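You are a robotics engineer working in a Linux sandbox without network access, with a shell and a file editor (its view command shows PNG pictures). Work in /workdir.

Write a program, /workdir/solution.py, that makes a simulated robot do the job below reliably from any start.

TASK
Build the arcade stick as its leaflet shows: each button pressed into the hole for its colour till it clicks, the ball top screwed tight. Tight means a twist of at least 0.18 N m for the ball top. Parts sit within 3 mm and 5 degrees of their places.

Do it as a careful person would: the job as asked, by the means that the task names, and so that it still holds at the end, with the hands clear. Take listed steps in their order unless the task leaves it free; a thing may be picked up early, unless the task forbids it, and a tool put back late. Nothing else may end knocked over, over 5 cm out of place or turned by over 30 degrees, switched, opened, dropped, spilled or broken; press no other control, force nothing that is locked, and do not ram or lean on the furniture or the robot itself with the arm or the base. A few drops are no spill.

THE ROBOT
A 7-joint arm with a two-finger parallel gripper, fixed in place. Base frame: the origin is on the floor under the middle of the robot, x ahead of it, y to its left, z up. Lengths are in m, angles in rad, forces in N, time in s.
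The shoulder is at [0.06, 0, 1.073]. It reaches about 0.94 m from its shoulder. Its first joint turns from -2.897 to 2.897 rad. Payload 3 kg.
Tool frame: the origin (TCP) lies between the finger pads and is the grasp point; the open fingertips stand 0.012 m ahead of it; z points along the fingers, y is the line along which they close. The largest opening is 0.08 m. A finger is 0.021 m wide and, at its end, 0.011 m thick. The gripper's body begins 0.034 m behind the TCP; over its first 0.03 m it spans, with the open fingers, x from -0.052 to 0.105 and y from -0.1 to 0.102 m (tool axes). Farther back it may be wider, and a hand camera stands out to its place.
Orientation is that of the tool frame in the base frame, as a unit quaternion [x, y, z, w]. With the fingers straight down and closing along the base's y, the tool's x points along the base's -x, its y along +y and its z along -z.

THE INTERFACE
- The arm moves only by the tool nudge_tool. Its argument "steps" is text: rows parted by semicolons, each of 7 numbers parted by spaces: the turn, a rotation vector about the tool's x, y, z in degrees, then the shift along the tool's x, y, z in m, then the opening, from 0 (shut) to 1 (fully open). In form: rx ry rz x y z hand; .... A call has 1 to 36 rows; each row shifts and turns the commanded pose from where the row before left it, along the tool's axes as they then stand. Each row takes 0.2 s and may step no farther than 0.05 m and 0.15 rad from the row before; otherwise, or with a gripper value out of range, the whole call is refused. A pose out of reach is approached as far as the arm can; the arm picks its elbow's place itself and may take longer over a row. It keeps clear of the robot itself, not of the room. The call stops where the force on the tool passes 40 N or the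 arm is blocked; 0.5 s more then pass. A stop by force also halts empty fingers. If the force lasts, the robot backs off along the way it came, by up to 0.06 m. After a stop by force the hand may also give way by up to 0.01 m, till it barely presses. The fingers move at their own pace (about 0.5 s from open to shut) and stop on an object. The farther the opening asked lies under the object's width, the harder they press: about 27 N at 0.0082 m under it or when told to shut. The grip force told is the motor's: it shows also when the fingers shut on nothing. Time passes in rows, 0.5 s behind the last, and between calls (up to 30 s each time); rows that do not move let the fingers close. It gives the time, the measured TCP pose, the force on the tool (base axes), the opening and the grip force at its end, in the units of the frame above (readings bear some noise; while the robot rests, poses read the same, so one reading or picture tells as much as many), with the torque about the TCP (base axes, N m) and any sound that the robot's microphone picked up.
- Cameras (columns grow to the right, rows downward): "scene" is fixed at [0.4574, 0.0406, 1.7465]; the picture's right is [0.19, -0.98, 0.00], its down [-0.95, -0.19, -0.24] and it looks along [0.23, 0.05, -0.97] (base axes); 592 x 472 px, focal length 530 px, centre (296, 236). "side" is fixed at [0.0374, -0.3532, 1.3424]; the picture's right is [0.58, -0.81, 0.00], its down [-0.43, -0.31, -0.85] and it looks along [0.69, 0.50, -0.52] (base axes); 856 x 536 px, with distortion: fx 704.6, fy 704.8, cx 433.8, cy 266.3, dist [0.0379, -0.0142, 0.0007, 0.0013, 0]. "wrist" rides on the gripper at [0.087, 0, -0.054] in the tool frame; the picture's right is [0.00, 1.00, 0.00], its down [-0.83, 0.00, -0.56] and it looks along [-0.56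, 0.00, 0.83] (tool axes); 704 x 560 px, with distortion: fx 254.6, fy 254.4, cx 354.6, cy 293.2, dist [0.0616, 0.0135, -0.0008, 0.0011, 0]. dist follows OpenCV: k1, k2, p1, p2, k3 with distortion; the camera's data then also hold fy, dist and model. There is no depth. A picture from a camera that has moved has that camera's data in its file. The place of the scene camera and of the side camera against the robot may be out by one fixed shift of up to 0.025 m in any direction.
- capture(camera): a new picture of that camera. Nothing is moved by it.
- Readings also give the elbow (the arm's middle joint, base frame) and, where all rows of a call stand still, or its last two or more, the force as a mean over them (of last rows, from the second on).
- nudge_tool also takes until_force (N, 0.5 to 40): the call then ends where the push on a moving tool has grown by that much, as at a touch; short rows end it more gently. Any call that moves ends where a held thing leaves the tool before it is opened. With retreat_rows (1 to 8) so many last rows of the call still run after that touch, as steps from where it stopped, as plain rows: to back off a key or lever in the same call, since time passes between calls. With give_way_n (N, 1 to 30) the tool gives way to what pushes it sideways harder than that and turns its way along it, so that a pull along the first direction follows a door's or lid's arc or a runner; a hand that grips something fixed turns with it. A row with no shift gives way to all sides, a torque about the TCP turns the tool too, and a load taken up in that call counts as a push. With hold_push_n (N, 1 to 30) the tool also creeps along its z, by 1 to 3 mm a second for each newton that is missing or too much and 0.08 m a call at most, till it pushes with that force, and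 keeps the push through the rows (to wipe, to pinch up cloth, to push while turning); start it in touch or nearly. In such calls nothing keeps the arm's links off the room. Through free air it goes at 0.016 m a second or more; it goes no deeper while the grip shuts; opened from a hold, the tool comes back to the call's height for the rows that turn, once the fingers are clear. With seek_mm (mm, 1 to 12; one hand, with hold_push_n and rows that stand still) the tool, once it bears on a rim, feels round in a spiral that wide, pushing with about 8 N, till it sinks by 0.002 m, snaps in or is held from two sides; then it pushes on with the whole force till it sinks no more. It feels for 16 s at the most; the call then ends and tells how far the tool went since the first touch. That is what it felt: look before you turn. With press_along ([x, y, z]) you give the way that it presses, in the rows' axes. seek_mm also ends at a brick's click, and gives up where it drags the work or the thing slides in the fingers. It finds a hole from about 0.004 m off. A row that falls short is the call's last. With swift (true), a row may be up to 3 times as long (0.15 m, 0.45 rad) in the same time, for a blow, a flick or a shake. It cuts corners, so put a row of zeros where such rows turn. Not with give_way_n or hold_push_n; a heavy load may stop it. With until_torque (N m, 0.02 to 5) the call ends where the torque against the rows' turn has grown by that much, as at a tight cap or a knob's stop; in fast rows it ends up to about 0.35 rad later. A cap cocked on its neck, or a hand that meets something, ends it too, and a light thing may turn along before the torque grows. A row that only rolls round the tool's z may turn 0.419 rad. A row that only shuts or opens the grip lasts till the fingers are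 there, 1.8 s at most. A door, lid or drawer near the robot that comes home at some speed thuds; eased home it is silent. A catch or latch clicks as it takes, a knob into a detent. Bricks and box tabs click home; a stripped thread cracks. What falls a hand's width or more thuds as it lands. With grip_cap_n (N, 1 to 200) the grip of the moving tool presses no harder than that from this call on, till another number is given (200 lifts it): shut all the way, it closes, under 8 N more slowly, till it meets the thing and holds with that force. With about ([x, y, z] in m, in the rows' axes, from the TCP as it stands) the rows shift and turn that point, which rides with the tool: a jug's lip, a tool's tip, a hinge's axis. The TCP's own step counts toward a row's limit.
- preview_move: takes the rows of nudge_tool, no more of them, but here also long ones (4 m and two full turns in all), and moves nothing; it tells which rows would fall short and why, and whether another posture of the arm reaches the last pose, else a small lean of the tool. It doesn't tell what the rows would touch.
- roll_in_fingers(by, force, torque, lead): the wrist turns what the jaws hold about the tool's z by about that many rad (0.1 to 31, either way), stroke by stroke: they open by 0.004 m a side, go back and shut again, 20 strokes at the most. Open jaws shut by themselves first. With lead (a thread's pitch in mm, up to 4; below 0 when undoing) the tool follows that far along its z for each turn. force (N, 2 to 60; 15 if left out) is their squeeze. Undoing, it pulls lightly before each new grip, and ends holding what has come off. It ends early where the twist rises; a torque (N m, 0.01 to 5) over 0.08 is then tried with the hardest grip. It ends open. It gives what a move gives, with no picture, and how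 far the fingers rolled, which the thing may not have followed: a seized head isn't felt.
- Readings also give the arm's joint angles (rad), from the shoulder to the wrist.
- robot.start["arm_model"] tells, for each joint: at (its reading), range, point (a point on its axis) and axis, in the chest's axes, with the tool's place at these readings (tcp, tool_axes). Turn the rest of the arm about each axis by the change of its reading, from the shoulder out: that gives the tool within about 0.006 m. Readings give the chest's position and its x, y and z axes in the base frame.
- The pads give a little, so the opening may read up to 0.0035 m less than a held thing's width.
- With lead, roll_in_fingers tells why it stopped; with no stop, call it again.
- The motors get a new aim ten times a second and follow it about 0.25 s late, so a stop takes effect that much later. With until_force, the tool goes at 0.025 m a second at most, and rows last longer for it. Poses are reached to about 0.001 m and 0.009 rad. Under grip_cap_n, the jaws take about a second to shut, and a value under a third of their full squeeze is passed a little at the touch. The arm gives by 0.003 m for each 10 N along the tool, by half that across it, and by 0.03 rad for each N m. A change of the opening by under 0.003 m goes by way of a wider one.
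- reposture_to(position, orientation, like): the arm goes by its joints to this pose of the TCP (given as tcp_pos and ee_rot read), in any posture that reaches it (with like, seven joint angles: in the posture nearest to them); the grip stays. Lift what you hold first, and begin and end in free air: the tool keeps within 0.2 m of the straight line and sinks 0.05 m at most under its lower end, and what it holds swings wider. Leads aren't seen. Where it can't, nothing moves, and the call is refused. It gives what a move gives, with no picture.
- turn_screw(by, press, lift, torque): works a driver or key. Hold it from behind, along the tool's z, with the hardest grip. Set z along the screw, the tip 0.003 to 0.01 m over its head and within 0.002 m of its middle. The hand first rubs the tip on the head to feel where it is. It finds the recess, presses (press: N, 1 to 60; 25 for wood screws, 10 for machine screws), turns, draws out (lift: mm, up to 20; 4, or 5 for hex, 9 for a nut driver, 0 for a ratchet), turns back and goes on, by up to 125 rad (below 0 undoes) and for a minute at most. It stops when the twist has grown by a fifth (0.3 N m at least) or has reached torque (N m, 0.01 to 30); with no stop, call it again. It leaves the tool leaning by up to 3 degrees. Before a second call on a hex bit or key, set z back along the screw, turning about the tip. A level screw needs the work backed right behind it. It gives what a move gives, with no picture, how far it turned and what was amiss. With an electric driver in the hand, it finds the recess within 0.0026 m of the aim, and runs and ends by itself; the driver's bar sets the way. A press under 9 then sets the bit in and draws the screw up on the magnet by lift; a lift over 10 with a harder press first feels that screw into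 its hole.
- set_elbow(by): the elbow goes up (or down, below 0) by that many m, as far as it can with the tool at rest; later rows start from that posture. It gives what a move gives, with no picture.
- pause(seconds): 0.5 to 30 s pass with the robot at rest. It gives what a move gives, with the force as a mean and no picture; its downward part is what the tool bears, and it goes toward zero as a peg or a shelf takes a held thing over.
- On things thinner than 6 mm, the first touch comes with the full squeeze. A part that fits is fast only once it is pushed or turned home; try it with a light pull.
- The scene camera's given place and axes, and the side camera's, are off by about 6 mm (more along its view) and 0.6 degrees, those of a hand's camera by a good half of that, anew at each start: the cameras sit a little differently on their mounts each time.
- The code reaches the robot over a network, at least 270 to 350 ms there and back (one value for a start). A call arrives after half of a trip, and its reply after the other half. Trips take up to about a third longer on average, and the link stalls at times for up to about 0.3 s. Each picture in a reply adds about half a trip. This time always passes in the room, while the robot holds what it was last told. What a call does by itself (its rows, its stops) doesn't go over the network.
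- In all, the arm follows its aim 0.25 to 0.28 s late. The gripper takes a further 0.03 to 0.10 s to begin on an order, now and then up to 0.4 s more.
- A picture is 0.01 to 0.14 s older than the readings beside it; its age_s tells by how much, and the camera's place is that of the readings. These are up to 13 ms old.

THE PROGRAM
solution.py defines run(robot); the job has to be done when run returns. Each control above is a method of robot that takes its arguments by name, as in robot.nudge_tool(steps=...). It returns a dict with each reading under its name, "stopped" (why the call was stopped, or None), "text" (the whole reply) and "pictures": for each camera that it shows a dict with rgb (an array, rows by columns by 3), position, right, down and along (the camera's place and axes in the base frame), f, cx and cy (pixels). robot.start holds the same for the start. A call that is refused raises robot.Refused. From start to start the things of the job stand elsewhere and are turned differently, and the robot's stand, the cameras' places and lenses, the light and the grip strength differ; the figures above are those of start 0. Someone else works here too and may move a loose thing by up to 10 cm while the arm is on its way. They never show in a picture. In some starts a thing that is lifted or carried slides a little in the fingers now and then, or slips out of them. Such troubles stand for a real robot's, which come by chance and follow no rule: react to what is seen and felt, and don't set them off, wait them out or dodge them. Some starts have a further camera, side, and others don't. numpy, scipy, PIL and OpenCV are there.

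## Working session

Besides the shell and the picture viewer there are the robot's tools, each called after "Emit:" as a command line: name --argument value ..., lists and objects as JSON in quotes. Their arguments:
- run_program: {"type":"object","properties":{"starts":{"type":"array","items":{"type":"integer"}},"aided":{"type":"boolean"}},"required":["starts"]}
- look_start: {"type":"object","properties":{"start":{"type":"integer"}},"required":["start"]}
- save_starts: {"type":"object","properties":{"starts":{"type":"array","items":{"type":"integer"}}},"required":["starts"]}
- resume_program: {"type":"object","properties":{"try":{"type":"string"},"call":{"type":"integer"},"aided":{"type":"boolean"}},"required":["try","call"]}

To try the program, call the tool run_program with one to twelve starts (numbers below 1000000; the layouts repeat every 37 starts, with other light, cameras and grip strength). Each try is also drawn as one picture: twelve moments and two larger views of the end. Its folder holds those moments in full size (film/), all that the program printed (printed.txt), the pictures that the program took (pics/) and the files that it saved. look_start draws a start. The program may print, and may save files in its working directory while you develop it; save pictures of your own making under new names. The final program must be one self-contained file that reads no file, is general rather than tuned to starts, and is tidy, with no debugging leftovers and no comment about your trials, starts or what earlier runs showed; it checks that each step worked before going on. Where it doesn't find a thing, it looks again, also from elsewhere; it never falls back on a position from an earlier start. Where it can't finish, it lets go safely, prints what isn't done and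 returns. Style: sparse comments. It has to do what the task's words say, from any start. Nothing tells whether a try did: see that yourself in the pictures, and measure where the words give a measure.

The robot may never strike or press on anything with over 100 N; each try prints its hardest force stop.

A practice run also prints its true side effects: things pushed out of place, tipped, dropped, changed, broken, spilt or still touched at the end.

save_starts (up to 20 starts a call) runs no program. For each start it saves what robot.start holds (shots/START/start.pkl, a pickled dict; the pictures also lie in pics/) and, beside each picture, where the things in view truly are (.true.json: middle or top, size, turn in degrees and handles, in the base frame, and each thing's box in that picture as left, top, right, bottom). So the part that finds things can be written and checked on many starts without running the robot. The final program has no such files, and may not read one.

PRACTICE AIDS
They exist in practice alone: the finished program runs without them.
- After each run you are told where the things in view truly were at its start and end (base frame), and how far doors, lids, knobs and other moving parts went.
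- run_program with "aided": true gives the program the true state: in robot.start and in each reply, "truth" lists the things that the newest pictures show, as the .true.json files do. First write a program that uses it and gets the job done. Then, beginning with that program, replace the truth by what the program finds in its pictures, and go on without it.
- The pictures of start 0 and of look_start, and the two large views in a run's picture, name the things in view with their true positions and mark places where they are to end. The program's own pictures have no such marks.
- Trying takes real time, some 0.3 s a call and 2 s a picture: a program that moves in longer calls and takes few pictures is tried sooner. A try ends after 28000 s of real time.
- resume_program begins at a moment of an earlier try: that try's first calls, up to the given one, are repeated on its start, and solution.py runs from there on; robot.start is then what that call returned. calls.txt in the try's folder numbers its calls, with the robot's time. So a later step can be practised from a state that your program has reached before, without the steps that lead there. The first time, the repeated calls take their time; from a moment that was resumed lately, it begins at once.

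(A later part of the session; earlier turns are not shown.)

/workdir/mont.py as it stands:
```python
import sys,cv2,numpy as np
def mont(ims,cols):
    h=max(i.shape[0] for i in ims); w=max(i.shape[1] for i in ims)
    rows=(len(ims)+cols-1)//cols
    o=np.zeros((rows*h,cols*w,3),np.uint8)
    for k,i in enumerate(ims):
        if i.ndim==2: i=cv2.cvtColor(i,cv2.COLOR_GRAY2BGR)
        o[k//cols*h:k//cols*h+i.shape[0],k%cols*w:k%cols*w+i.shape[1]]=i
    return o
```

View /workdir/v/sc0.png

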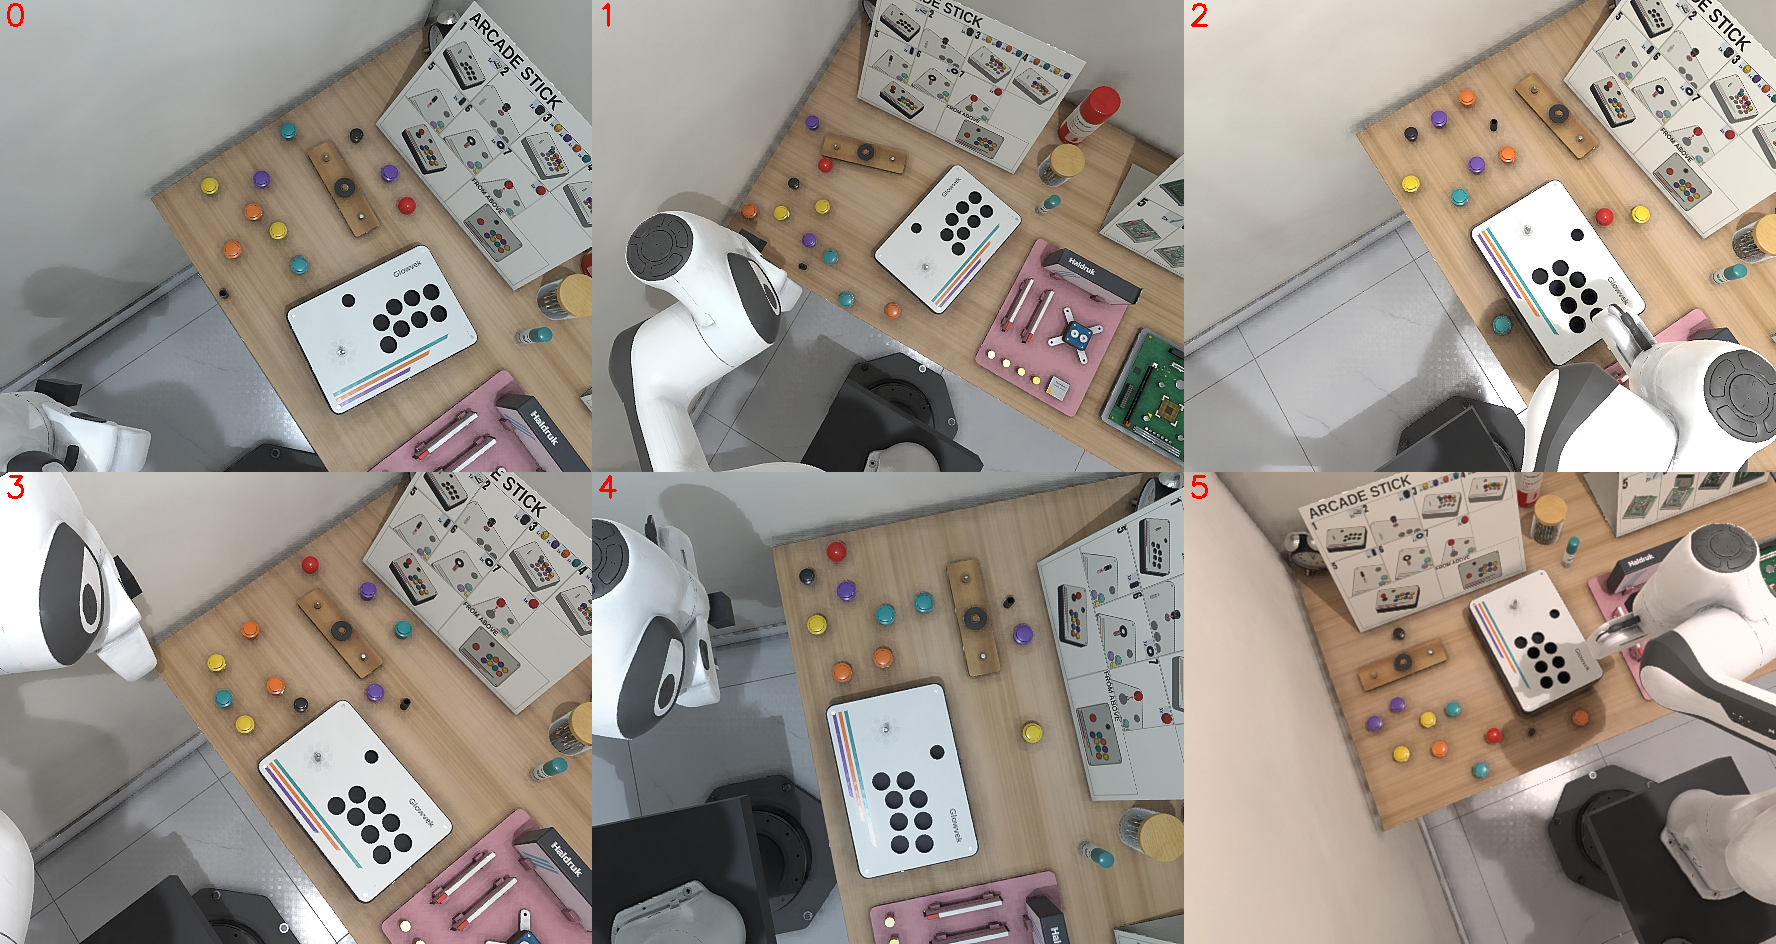

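View /workdir/v/a.png

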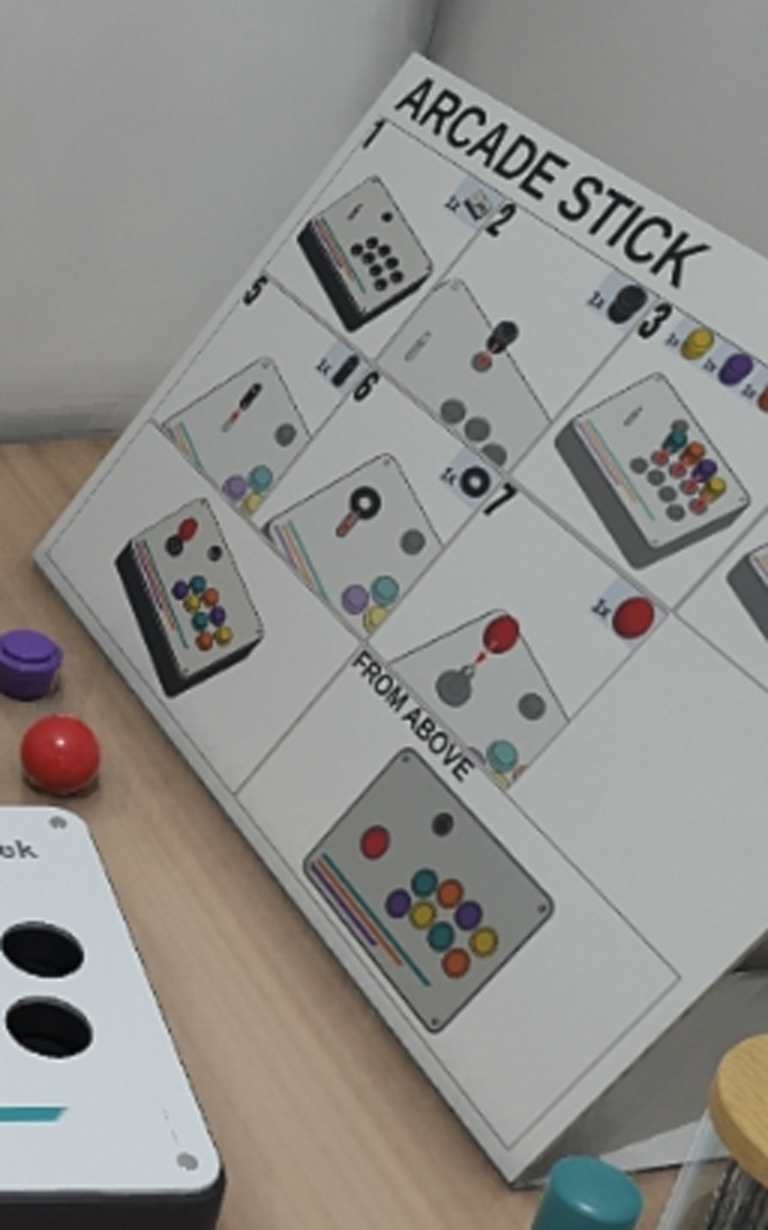

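View /workdir/v/sc6.png

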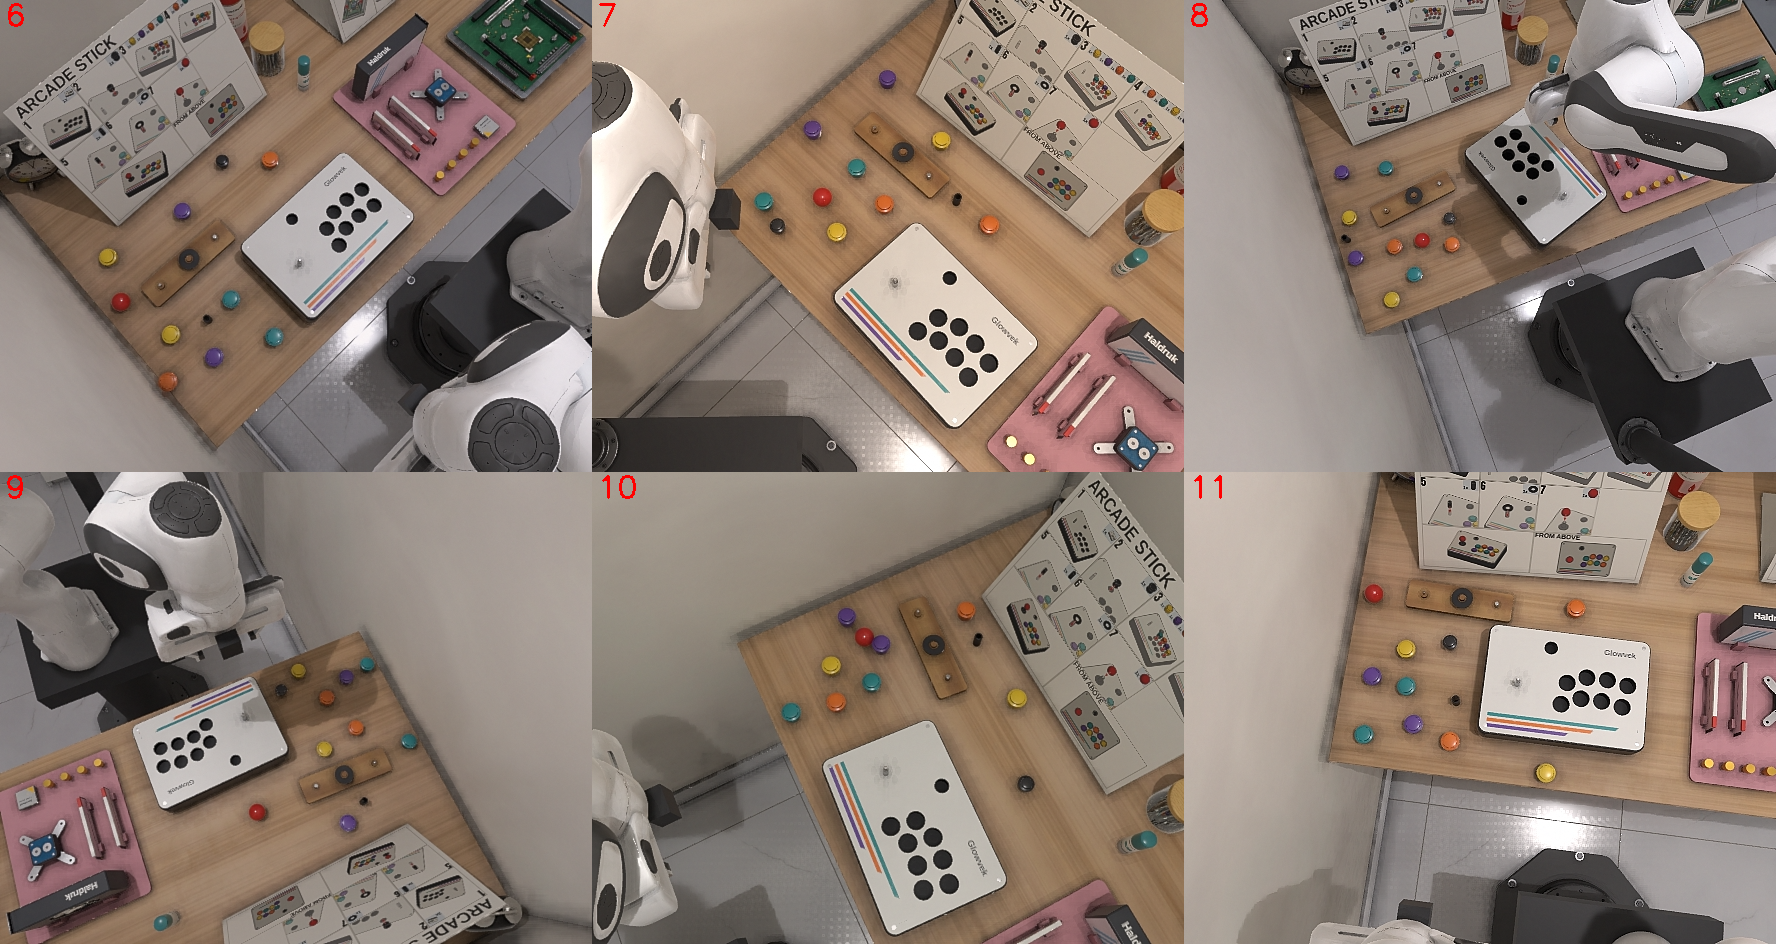

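View /workdir/v/sc12.png

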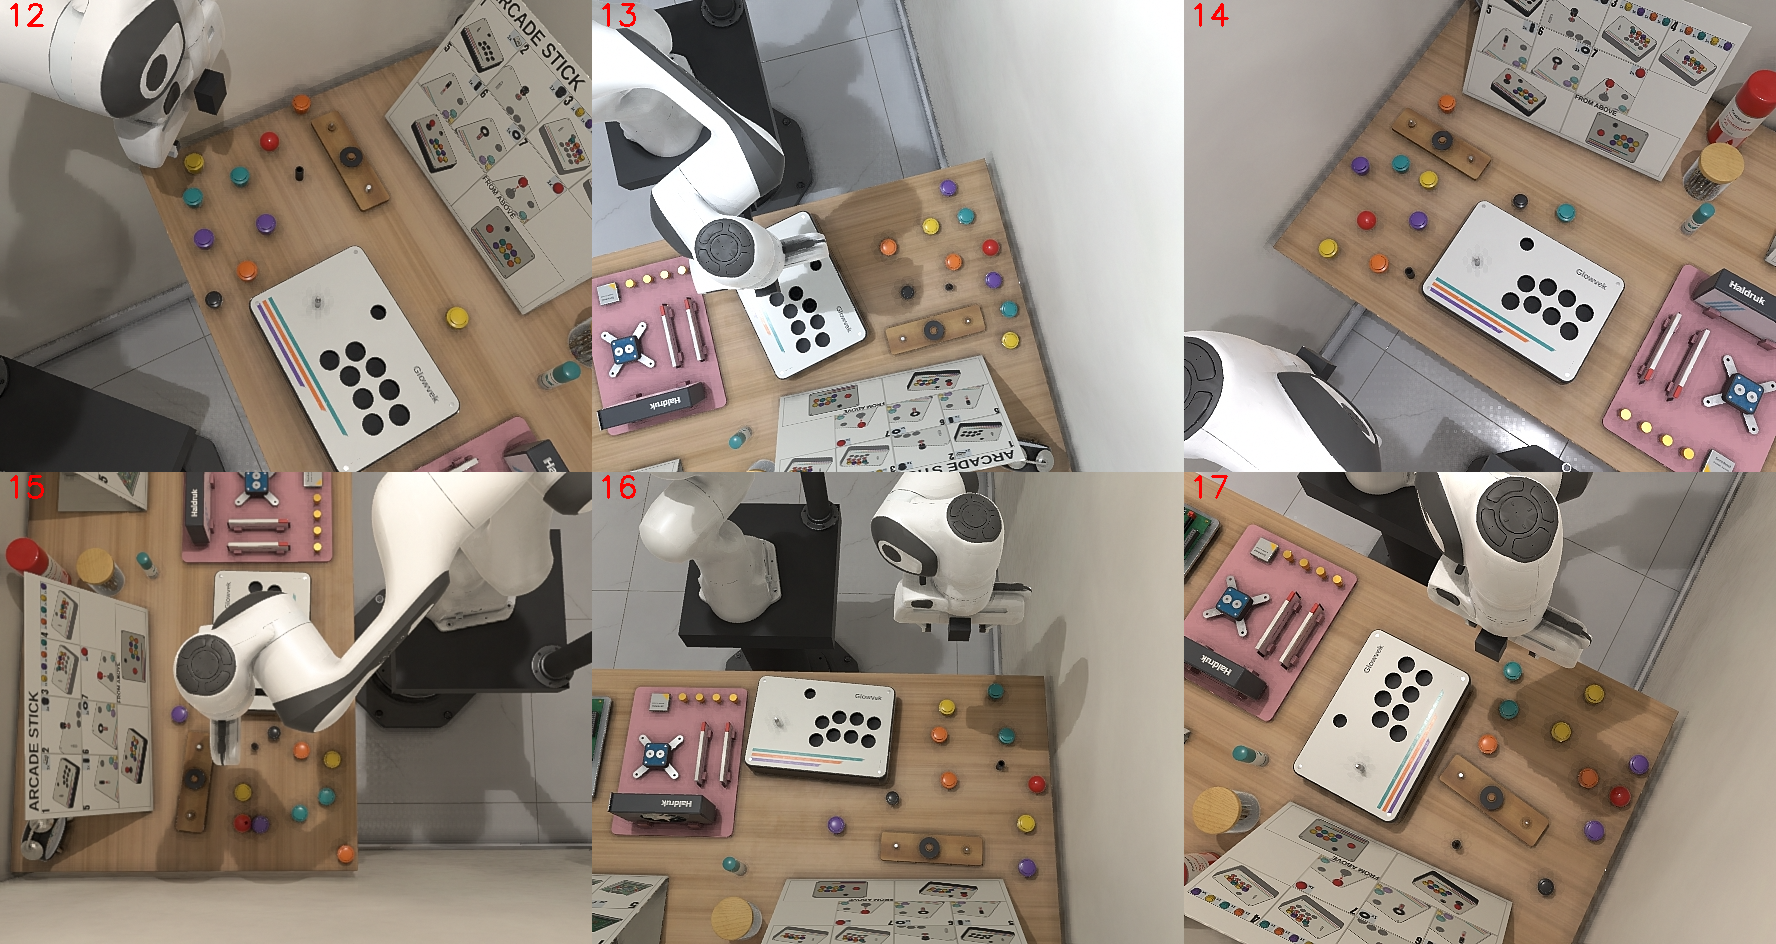

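View /workdir/v/sc18.png

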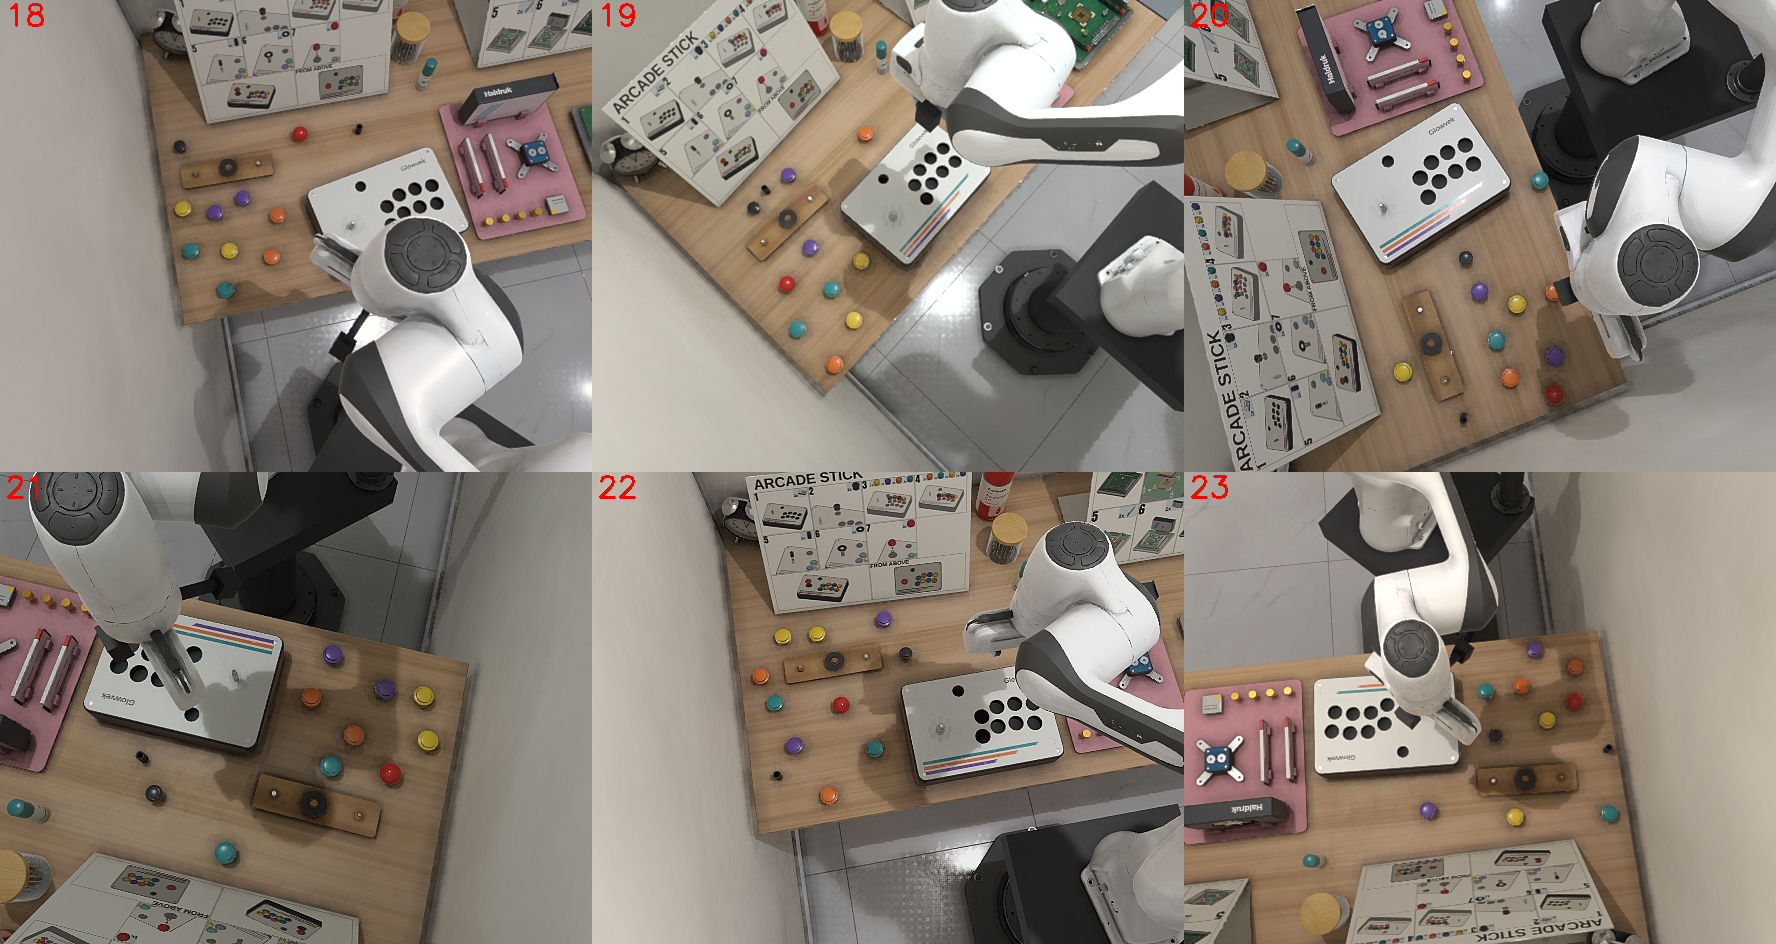

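View /workdir/v/sc24.png

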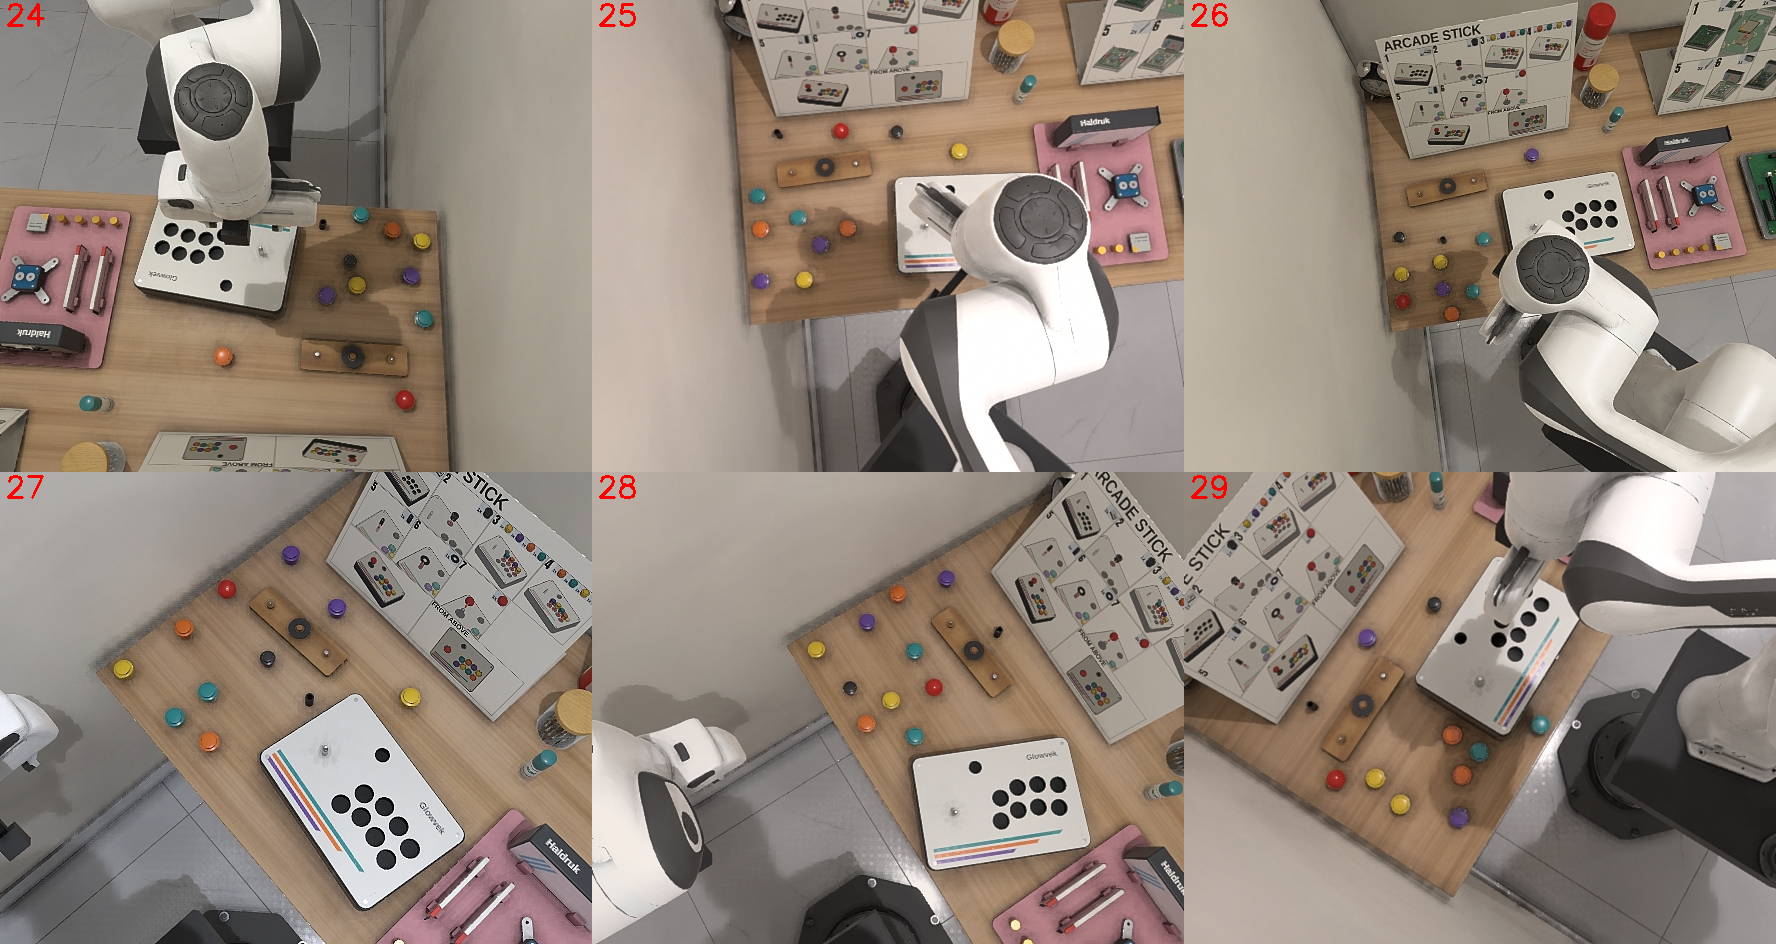

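View /workdir/v/sc30.png

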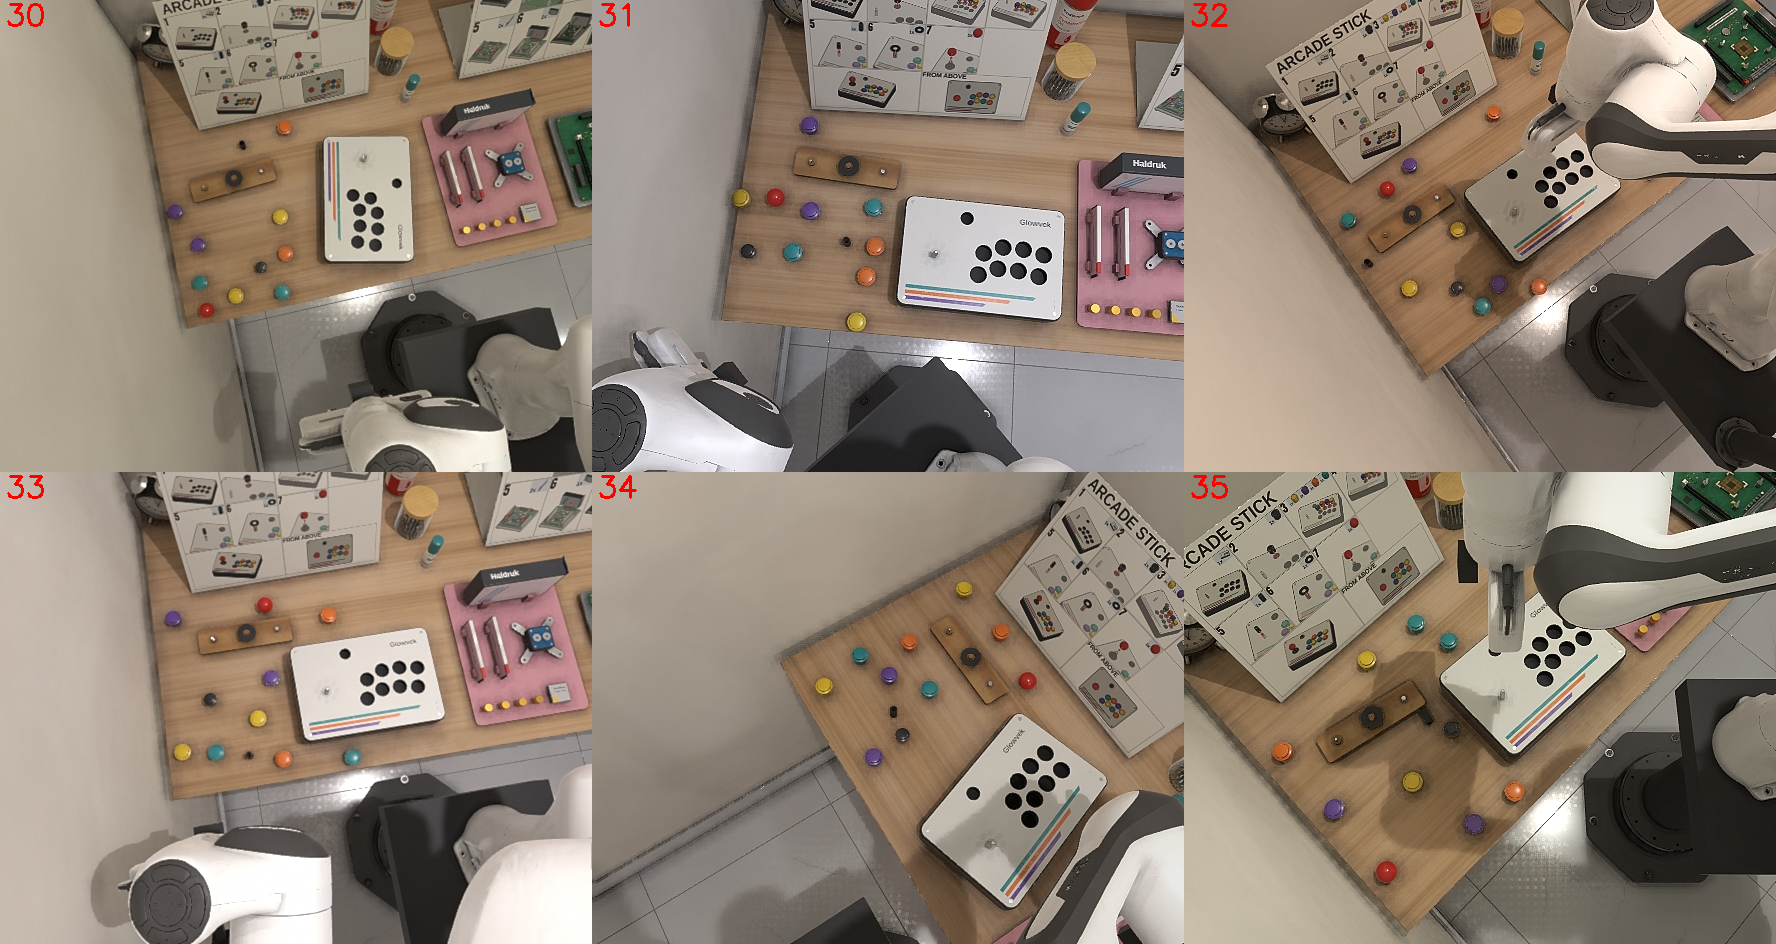

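```bash
cd /workdir; cat > tr.py <<'E'
import json,pickle,numpy as np
def truth(s):
    out=[]
    for c in ('scene','side','wrist'):
        try: t=json.load(open(f'shots/{s}/pics/000_{c}.true.json'))['things']
        except Exception: continue
        for a in t:
            if not any(b['name']==a['name'] and np.allclose(a['centre'],b['centre']) for b in out): out.append(a)
    return out
def start(s): return pickle.load(open(f'shots/{s}/start.pkl','rb'))
E
python3 -c "
from tr import *
for s in range(40):
    t=truth(s)
    g=lambda n:[a for a in t if a['name']==n]
    c=g('arcade stick case')[0]
    d=[np.hypot(a['centre'][0]-.06,a['centre'][1]) for a in t]
    P=np.array([a['centre'][:2] for a in t if a['name']!='arcade stick case'])
    D=np.linalg.norm(P[:,None]-P[None],axis=2)+np.eye(len(P))
    print(s,len(t),c['centre'],c['size'],c['yaw'],'r %.2f %.2f'%(min(d),max(d)),'mind %.3f'%D.min(),set(a['name'] for a in t)-{'arcade stick case','arcade button','ball top','shaft sleeve','dust washer','small start button'},[a['tilt'] for a in t if a['tilt']], g('dust washer')[0]['centre'], g('ball top')[0]['foot_top_z'])
"
```

```text
0 13 [0.562, -0.096, 0.786] [0.286, 0.196, 0.092] -53.0 r 0.51 0.87 mind 0.060 set() [] [0.814, 0.008, 0.763] [0.74, 0.773]
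1 13 [0.551, 0.173, 0.786] [0.286, 0.196, 0.092] -12.0 r 0.35 0.83 mind 0.061 set() [] [0.64, 0.437, 0.763] [0.74, 0.773]
2 16 [0.422, 0.338, 0.786] [0.286, 0.196, 0.092] -90.0 r 0.28 0.83 mind 0.036 {'thumb nut', 'memory stick'} [2] [0.608, 0.594, 0.763] [0.74, 0.773]
3 13 [0.486, 0.129, 0.786] [0.286, 0.196, 0.092] -89.0 r 0.45 0.84 mind 0.058 set() [] [0.668, 0.385, 0.763] [0.74, 0.773]
4 13 [0.441, 0.195, 0.786] [0.286, 0.196, 0.092] -89.0 r 0.43 0.77 mind 0.061 set() [] [0.618, 0.435, 0.763] [0.74, 0.773]
5 16 [0.561, 0.176, 0.786] [0.286, 0.196, 0.092] -176.0 r 0.32 0.78 mind 0.036 {'thumb nut', 'memory stick'} [2] [0.629, 0.467, 0.763] [0.74, 0.773]
6 13 [0.391, 0.272, 0.786] [0.286, 0.196, 0.092] -89.0 r 0.43 0.85 mind 0.057 set() [] [0.541, 0.498, 0.763] [0.74, 0.773]
7 13 [0.385, 0.361, 0.786] [0.286, 0.196, 0.092] -48.0 r 0.49 0.87 mind 0.054 set() [] [0.342, 0.674, 0.763] [0.74, 0.773]
8 16 [0.446, 0.155, 0.786] [0.286, 0.196, 0.092] 17.0 r 0.27 0.80 mind 0.050 {'thumb nut', 'memory stick'} [2, 2] [0.505, 0.431, 0.763] [0.74, 0.773]
9 15 [0.429, 0.206, 0.786] [0.286, 0.196, 0.092] -88.0 r 0.32 0.81 mind 0.005 {'thumb nut', 'peg stand'} [] [0.608, 0.44, 0.763] [0.74, 0.773]
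10 13 [0.48, 0.249, 0.786] [0.286, 0.196, 0.092] -94.0 r 0.49 0.88 mind 0.034 set() [58] [0.662, 0.512, 0.763] [0.729, 0.785]
11 13 [0.525, 0.182, 0.786] [0.286, 0.196, 0.092] -90.0 r 0.37 0.82 mind 0.066 set() [] [0.677, 0.386, 0.763] [0.74, 0.773]
12 14 [0.353, 0.386, 0.786] [0.286, 0.196, 0.092] -42.0 r 0.41 0.80 mind 0.006 {'peg stand'} [] [0.253, 0.716, 0.763] [0.74, 0.773]
13 16 [0.479, 0.18, 0.786] [0.286, 0.196, 0.092] 12.0 r 0.32 0.85 mind 0.036 {'thumb nut', 'memory stick'} [2] [0.62, 0.435, 0.763] [0.74, 0.773]
14 13 [0.413, 0.31, 0.786] [0.286, 0.196, 0.092] -90.0 r 0.47 0.86 mind 0.057 set() [] [0.581, 0.584, 0.763] [0.74, 0.773]
15 15 [0.442, 0.122, 0.786] [0.286, 0.196, 0.092] -92.0 r 0.40 0.75 mind 0.005 {'leaflet', 'peg stand'} [147] [0.575, 0.4, 0.763] [0.731, 0.781]
16 13 [0.389, 0.212, 0.786] [0.286, 0.196, 0.092] 85.0 r 0.39 0.87 mind 0.063 set() [] [0.627, 0.435, 0.763] [0.74, 0.773]
17 15 [0.52, 0.283, 0.786] [0.286, 0.196, 0.092] -180.0 r 0.27 0.87 mind 0.005 {'thumb nut', 'peg stand'} [] [0.544, 0.506, 0.763] [0.74, 0.773]
18 14 [0.397, 0.365, 0.786] [0.286, 0.196, 0.092] -35.0 r 0.47 0.85 mind 0.067 {'thumb nut'} [] [0.3, 0.703, 0.763] [0.74, 0.773]
19 16 [0.198, -0.501, 0.786] [0.286, 0.196, 0.092] -178.0 r 0.43 0.84 mind 0.036 {'thumb nut', 'memory stick'} [2] [0.432, -0.664, 0.763] [0.74, 0.773]
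20 14 [0.532, 0.147, 0.786] [0.286, 0.196, 0.092] -168.0 r 0.33 0.80 mind 0.005 {'peg stand'} [] [0.618, 0.435, 0.763] [0.74, 0.773]
21 16 [0.337, 0.375, 0.786] [0.286, 0.196, 0.092] -44.0 r 0.46 0.75 mind 0.004 {'glue stick', 'memory stick', 'peg stand'} [2] [0.263, 0.661, 0.763] [0.74, 0.773]
22 16 [0.384, 0.222, 0.786] [0.286, 0.196, 0.092] -90.0 r 0.27 0.82 mind 0.050 {'thumb nut', 'memory stick'} [2, 2] [0.568, 0.485, 0.763] [0.74, 0.773]
23 16 [0.422, 0.307, 0.786] [0.286, 0.196, 0.092] -47.0 r 0.44 0.85 mind 0.006 {'leaflet', 'memory stick', 'peg stand'} [2] [0.334, 0.596, 0.763] [0.74, 0.773]
24 16 [0.433, 0.092, 0.786] [0.286, 0.196, 0.092] -97.0 r 0.34 0.77 mind 0.005 {'thumb nut', 'memory stick', 'peg stand'} [2] [0.615, 0.359, 0.763] [0.74, 0.773]
25 16 [0.418, 0.374, 0.786] [0.286, 0.196, 0.092] -49.0 r 0.47 0.85 mind 0.035 {'thumb nut', 'memory stick'} [2] [0.328, 0.678, 0.763] [0.74, 0.773]
26 14 [0.404, -0.222, 0.786] [0.286, 0.196, 0.092] -134.0 r 0.30 0.65 mind 0.005 {'peg stand'} [] [0.692, -0.127, 0.763] [0.74, 0.773]
27 13 [0.116, -0.432, 0.786] [0.286, 0.196, 0.092] 172.0 r 0.43 0.81 mind 0.070 set() [] [0.403, -0.564, 0.763] [0.74, 0.773]
28 13 [0.204, -0.419, 0.786] [0.286, 0.196, 0.092] -114.0 r 0.44 0.82 mind 0.065 set() [] [0.469, -0.552, 0.763] [0.74, 0.773]
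29 16 [0.463, 0.11, 0.786] [0.286, 0.196, 0.092] -90.0 r 0.33 0.75 mind 0.036 {'thumb nut', 'memory stick'} [2] [0.618, 0.335, 0.763] [0.74, 0.773]
30 13 [0.494, 0.223, 0.786] [0.286, 0.196, 0.092] 168.0 r 0.49 0.83 mind 0.063 set() [] [0.612, 0.51, 0.763] [0.74, 0.773]
31 13 [0.332, 0.299, 0.786] [0.286, 0.196, 0.092] -46.0 r 0.36 0.73 mind 0.055 set() [] [0.263, 0.591, 0.763] [0.74, 0.773]
32 16 [0.463, 0.16, 0.786] [0.286, 0.196, 0.092] -90.0 r 0.33 0.81 mind 0.050 {'thumb nut', 'memory stick'} [2, 2] [0.594, 0.413, 0.763] [0.74, 0.773]
33 13 [0.413, 0.21, 0.786] [0.286, 0.196, 0.092] -90.0 r 0.34 0.82 mind 0.067 set() [] [0.568, 0.435, 0.763] [0.74, 0.773]
34 16 [0.46, 0.204, 0.786] [0.286, 0.196, 0.092] 17.0 r 0.39 0.86 mind 0.050 {'memory stick', 'graphics card'} [2, 2] [0.568, 0.485, 0.763] [0.74, 0.773]
35 16 [0.45, -0.136, 0.786] [0.286, 0.196, 0.092] -137.0 r 0.28 0.83 mind 0.006 {'thumb nut', 'memory stick', 'peg stand'} [90, 2] [0.736, -0.047, 0.763] [0.74, 0.773]
36 16 [0.471, -0.123, 0.786] [0.286, 0.196, 0.092] -135.0 r 0.41 0.78 mind 0.049 {'memory stick', 'graphics card'} [147, 2, 2] [0.749, -0.057, 0.763] [0.731, 0.781]
37 13 [0.562, -0.096, 0.786] [0.286, 0.196, 0.092] -53.0 r 0.51 0.87 mind 0.060 set() [] [0.814, 0.008, 0.763] [0.74, 0.773]
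38 13 [0.551, 0.174, 0.786] [0.286, 0.196, 0.092] -12.0 r 0.35 0.83 mind 0.062 set() [] [0.639, 0.437, 0.763] [0.74, 0.773]
39 13 [0.422, 0.338, 0.786] [0.286, 0.196, 0.092] -90.0 r 0.38 0.83 mind 0.063 set() [] [0.608, 0.594, 0.763] [0.74, 0.773]
```

```bash
cd /workdir; python3 -c "
from mont import *
L={0:(493,233),1:(980-592,140),2:(1682-1184,180),3:(495,660-472),4:(1100-592,735-472),6:(222,108),7:(1055-592,180),10:(1090-592,725-472),11:(1585-1184,558-472),12:(502,242),14:(1618-1184,138),18:(340,82),19:(797-592,93),20:(1318-1184,255),22:(918-592,578-472),25:(918-592,85),27:(462,660-472),28:(1097-592,685-472),31:(972-592,97),33:(330,552-472),34:(1108-592,697-472),35:(1395-1184,578-472),30:(322,88),32:(1455-1184,95)}
ims=[]
for s,(x,y) in L.items():
    i=cv2.imread(f'shots/{s}/pics/000_scene.png')[y-40:y+40,x-40:x+40]
    i=cv2.resize(i,None,fx=3.5,fy=3.5,interpolation=cv2.INTER_CUBIC); cv2.putText(i,str(s),(5,25),0,1,(0,0,255),2); ims.append(i)
cv2.imwrite('v/a.png',mont(ims,6))
"
```

```text
(no output)
```

View /workdir/v/a.png

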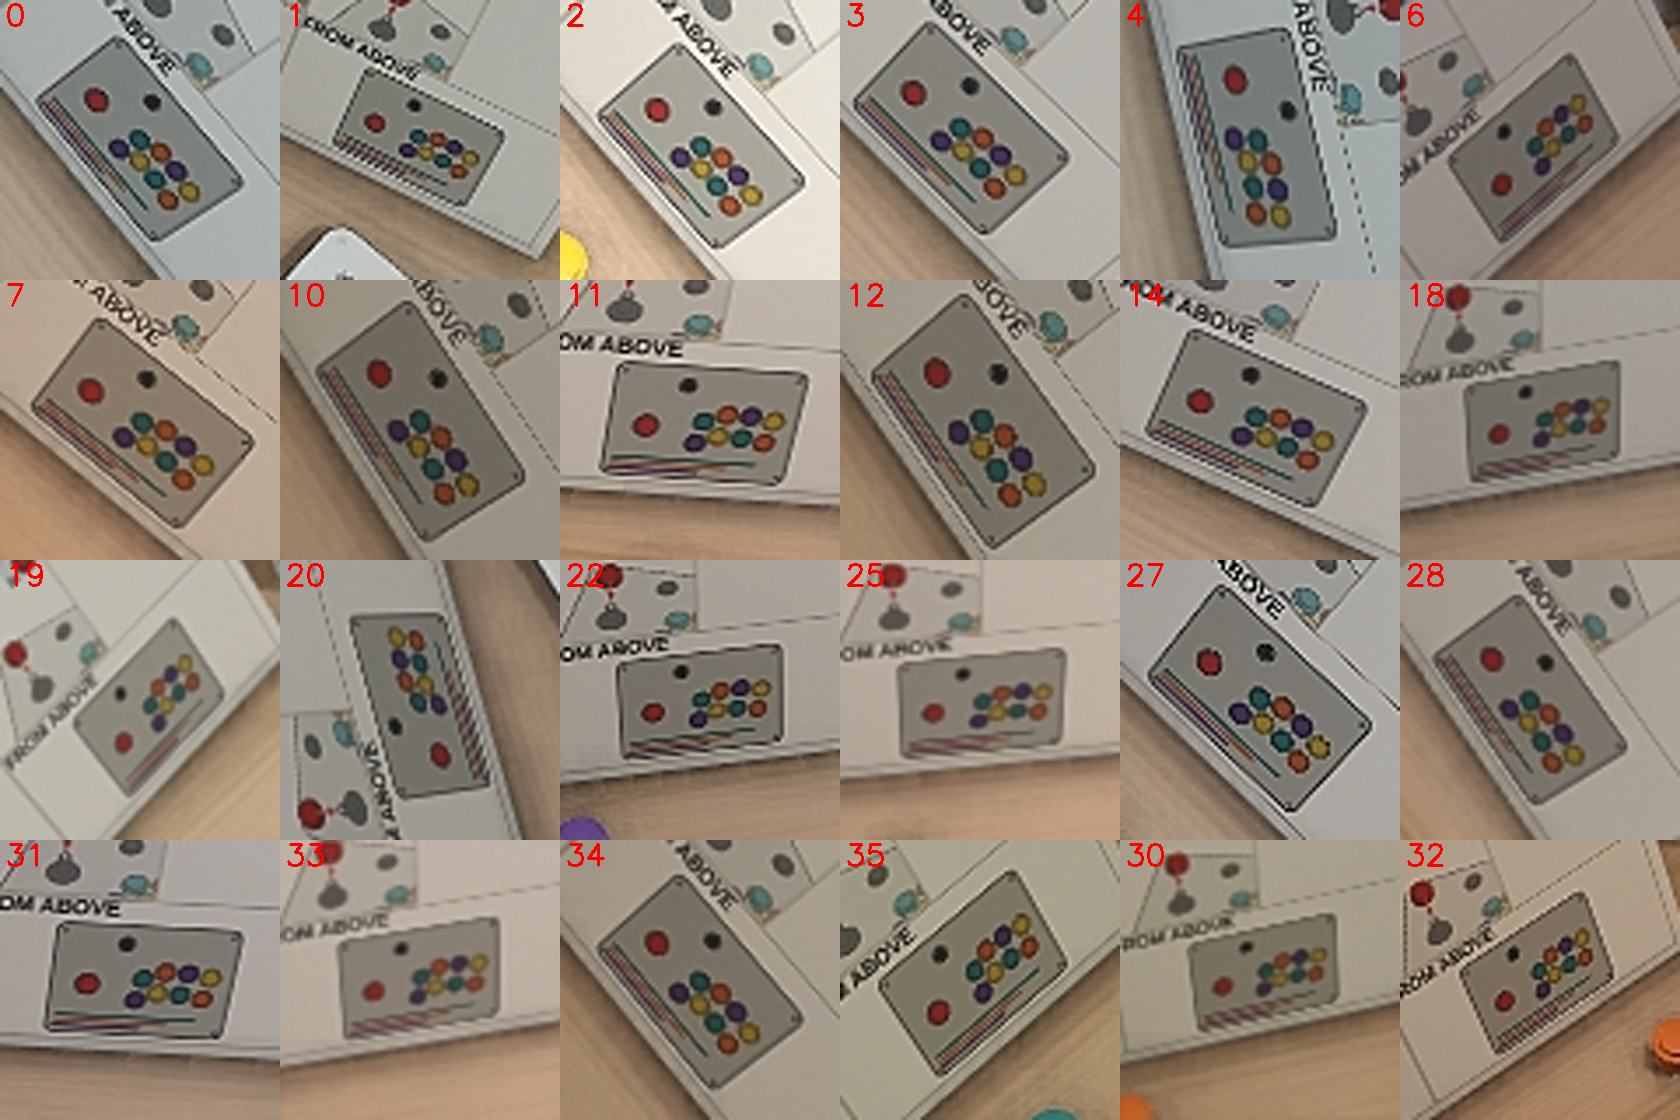

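```bash
cd /workdir; python3 -c "
from tr import *
from mont import *
ims=[]
for s in range(40):
    for a in truth(s):
        if a['tilt']>5 or (a['name'] in('peg stand','leaflet') and s in (9,12,15,23)): print(s,a)
for s,n in ((10,'ball top'),(15,'ball top'),(36,'ball top'),(35,'shaft sleeve'),(0,'dust washer'),(0,'ball top')):
  for c in ('scene','side'):
    t=json.load(open(f'shots/{s}/pics/000_{c}.true.json'))['things']
    for a in t:
        if a['name']==n:
            b=a['box']; x=(b[0]+b[2])//2;y=(b[1]+b[3])//2
            i=cv2.imread(f'shots/{s}/pics/000_{c}.png'); i=cv2.copyMakeBorder(i,50,50,50,50,0)[y:y+100,x:x+100]
            i=cv2.resize(i,None,fx=4,fy=4,interpolation=cv2.INTER_CUBIC); cv2.putText(i,str(s)+c,(5,25),0,1,(0,0,255),2); ims.append(i)
cv2.imwrite('v/a.png',mont(ims,4))
"
cat > solution.py <<'E'
import numpy as np, time
from scipy.spatial.transform import Rotation as Rot
def run(robot):
    print([m for m in dir(robot) if not m.startswith('_')])
    st={'p':np.array(robot.start['tcp_pos']),'R':Rot.from_quat(robot.start['ee_rot']).as_matrix()}
    def go(p,R,h=1.0):
        p=np.array(p,float)
        rv=Rot.from_matrix(st['R'].T@R).as_rotvec()
        n=int(max(1,np.ceil(np.linalg.norm(p-st['p'])/0.04),np.ceil(np.linalg.norm(rv)/0.14)))
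        rows=[];Rc=st['R']
        for i in range(n):
            d=Rc.T@(p-st['p'])/n
            rows.append(' '.join('%.5f'%v for v in (*np.degrees(rv/n),*d,h)))
            Rc=Rc@Rot.from_rotvec(rv/n).as_matrix()
        t=time.time()
        r=robot.nudge_tool(steps=';'.join(rows))
        print('goal',p,Rot.from_matrix(R).as_quat().round(4),time.time()-t,list(r['pictures']) if r.get('pictures') else None);print(r['text'])
        st['p']=p;st['R']=R
        return r
    def down(yaw,pitch=0):
        return (Rot.from_euler('z',yaw,degrees=True)*Rot.from_quat([0,1,0,0])*Rot.from_euler('y',pitch,degrees=True)).as_matrix()
    for p,y,pi in (([0.5,-0.05,1.0],0,0),([0.55,-0.09,0.9],0,0),([0.6,-0.09,0.85],0,0),([0.649,0.067,0.87],0,0),([0.649,0.067,0.80],0,0),([0.7,0.03,0.87],0,0),([0.814,0.008,0.82],0,0),([0.802,-0.116,0.83],0,0),([0.57,0.194,0.87],0,0),([0.57,0.194,0.80],0,0)):
        go(p,down(y,pi))
        r=robot.capture(camera='wrist')
        print(r['text']); print({k:v for k,v in r['pictures']['wrist'].items() if k!='rgb'})
    print(r.keys())
    r=robot.preview_move(steps='0 0 0 -0.5 0 0 1;0 0 170 0 0 0 1')
    print(r)
E
```

```text
9 {'name': 'peg stand', 'centre': [0.609, 0.445, 0.753], 'size': [0.2, 0.055, 0.027], 'yaw': -92.0, 'tilt': 0, 'foot_top_z': [0.74, 0.767], 'box': [299, 276, 392, 332]}
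10 {'name': 'ball top', 'centre': [0.56, 0.584, 0.757], 'size': [0.035, 0.035, 0.033], 'yaw': -119.0, 'tilt': 58, 'foot_top_z': [0.729, 0.785], 'box': [263, 155, 282, 175]}
12 {'name': 'peg stand', 'centre': [0.249, 0.72, 0.753], 'size': [0.2, 0.055, 0.027], 'yaw': -45.0, 'tilt': 0, 'foot_top_z': [0.74, 0.767], 'box': [311, 110, 389, 212]}
15 {'name': 'ball top', 'centre': [0.479, 0.489, 0.756], 'size': [0.035, 0.035, 0.033], 'yaw': -10.0, 'tilt': 147, 'foot_top_z': [0.731, 0.781], 'box': [234, 342, 251, 360]}
15 {'name': 'peg stand', 'centre': [0.576, 0.405, 0.753], 'size': [0.2, 0.055, 0.027], 'yaw': -96.0, 'tilt': 0, 'foot_top_z': [0.74, 0.767], 'box': [176, 260, 212, 360]}
15 {'name': 'leaflet', 'centre': [0.768, 0.259, 0.873], 'size': [0.42, 0.193, 0.265], 'yaw': -87.0, 'tilt': 0, 'foot_top_z': [0.74, 1.005], 'box': [24, 100, 153, 348]}
23 {'name': 'peg stand', 'centre': [0.33, 0.6, 0.753], 'size': [0.2, 0.055, 0.027], 'yaw': -48.0, 'tilt': 0, 'foot_top_z': [0.74, 0.767], 'box': [294, 292, 394, 324]}
23 {'name': 'leaflet', 'centre': [0.584, 0.667, 0.873], 'size': [0.42, 0.193, 0.265], 'yaw': -44.0, 'tilt': 0, 'foot_top_z': [0.74, 1.005], 'box': [162, 367, 430, 472]}
35 {'name': 'shaft sleeve', 'centre': [0.642, -0.053, 0.747], 'size': [0.014, 0.014, 0.028], 'yaw': 30.0, 'tilt': 90, 'foot_top_z': [0.738, 0.756], 'box': [235, 236, 250, 253]}
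36 {'name': 'ball top', 'centre': [0.646, -0.172, 0.756], 'size': [0.035, 0.035, 0.033], 'yaw': 165.0, 'tilt': 147, 'foot_top_z': [0.731, 0.781], 'box': [287, 148, 303, 164]}
```

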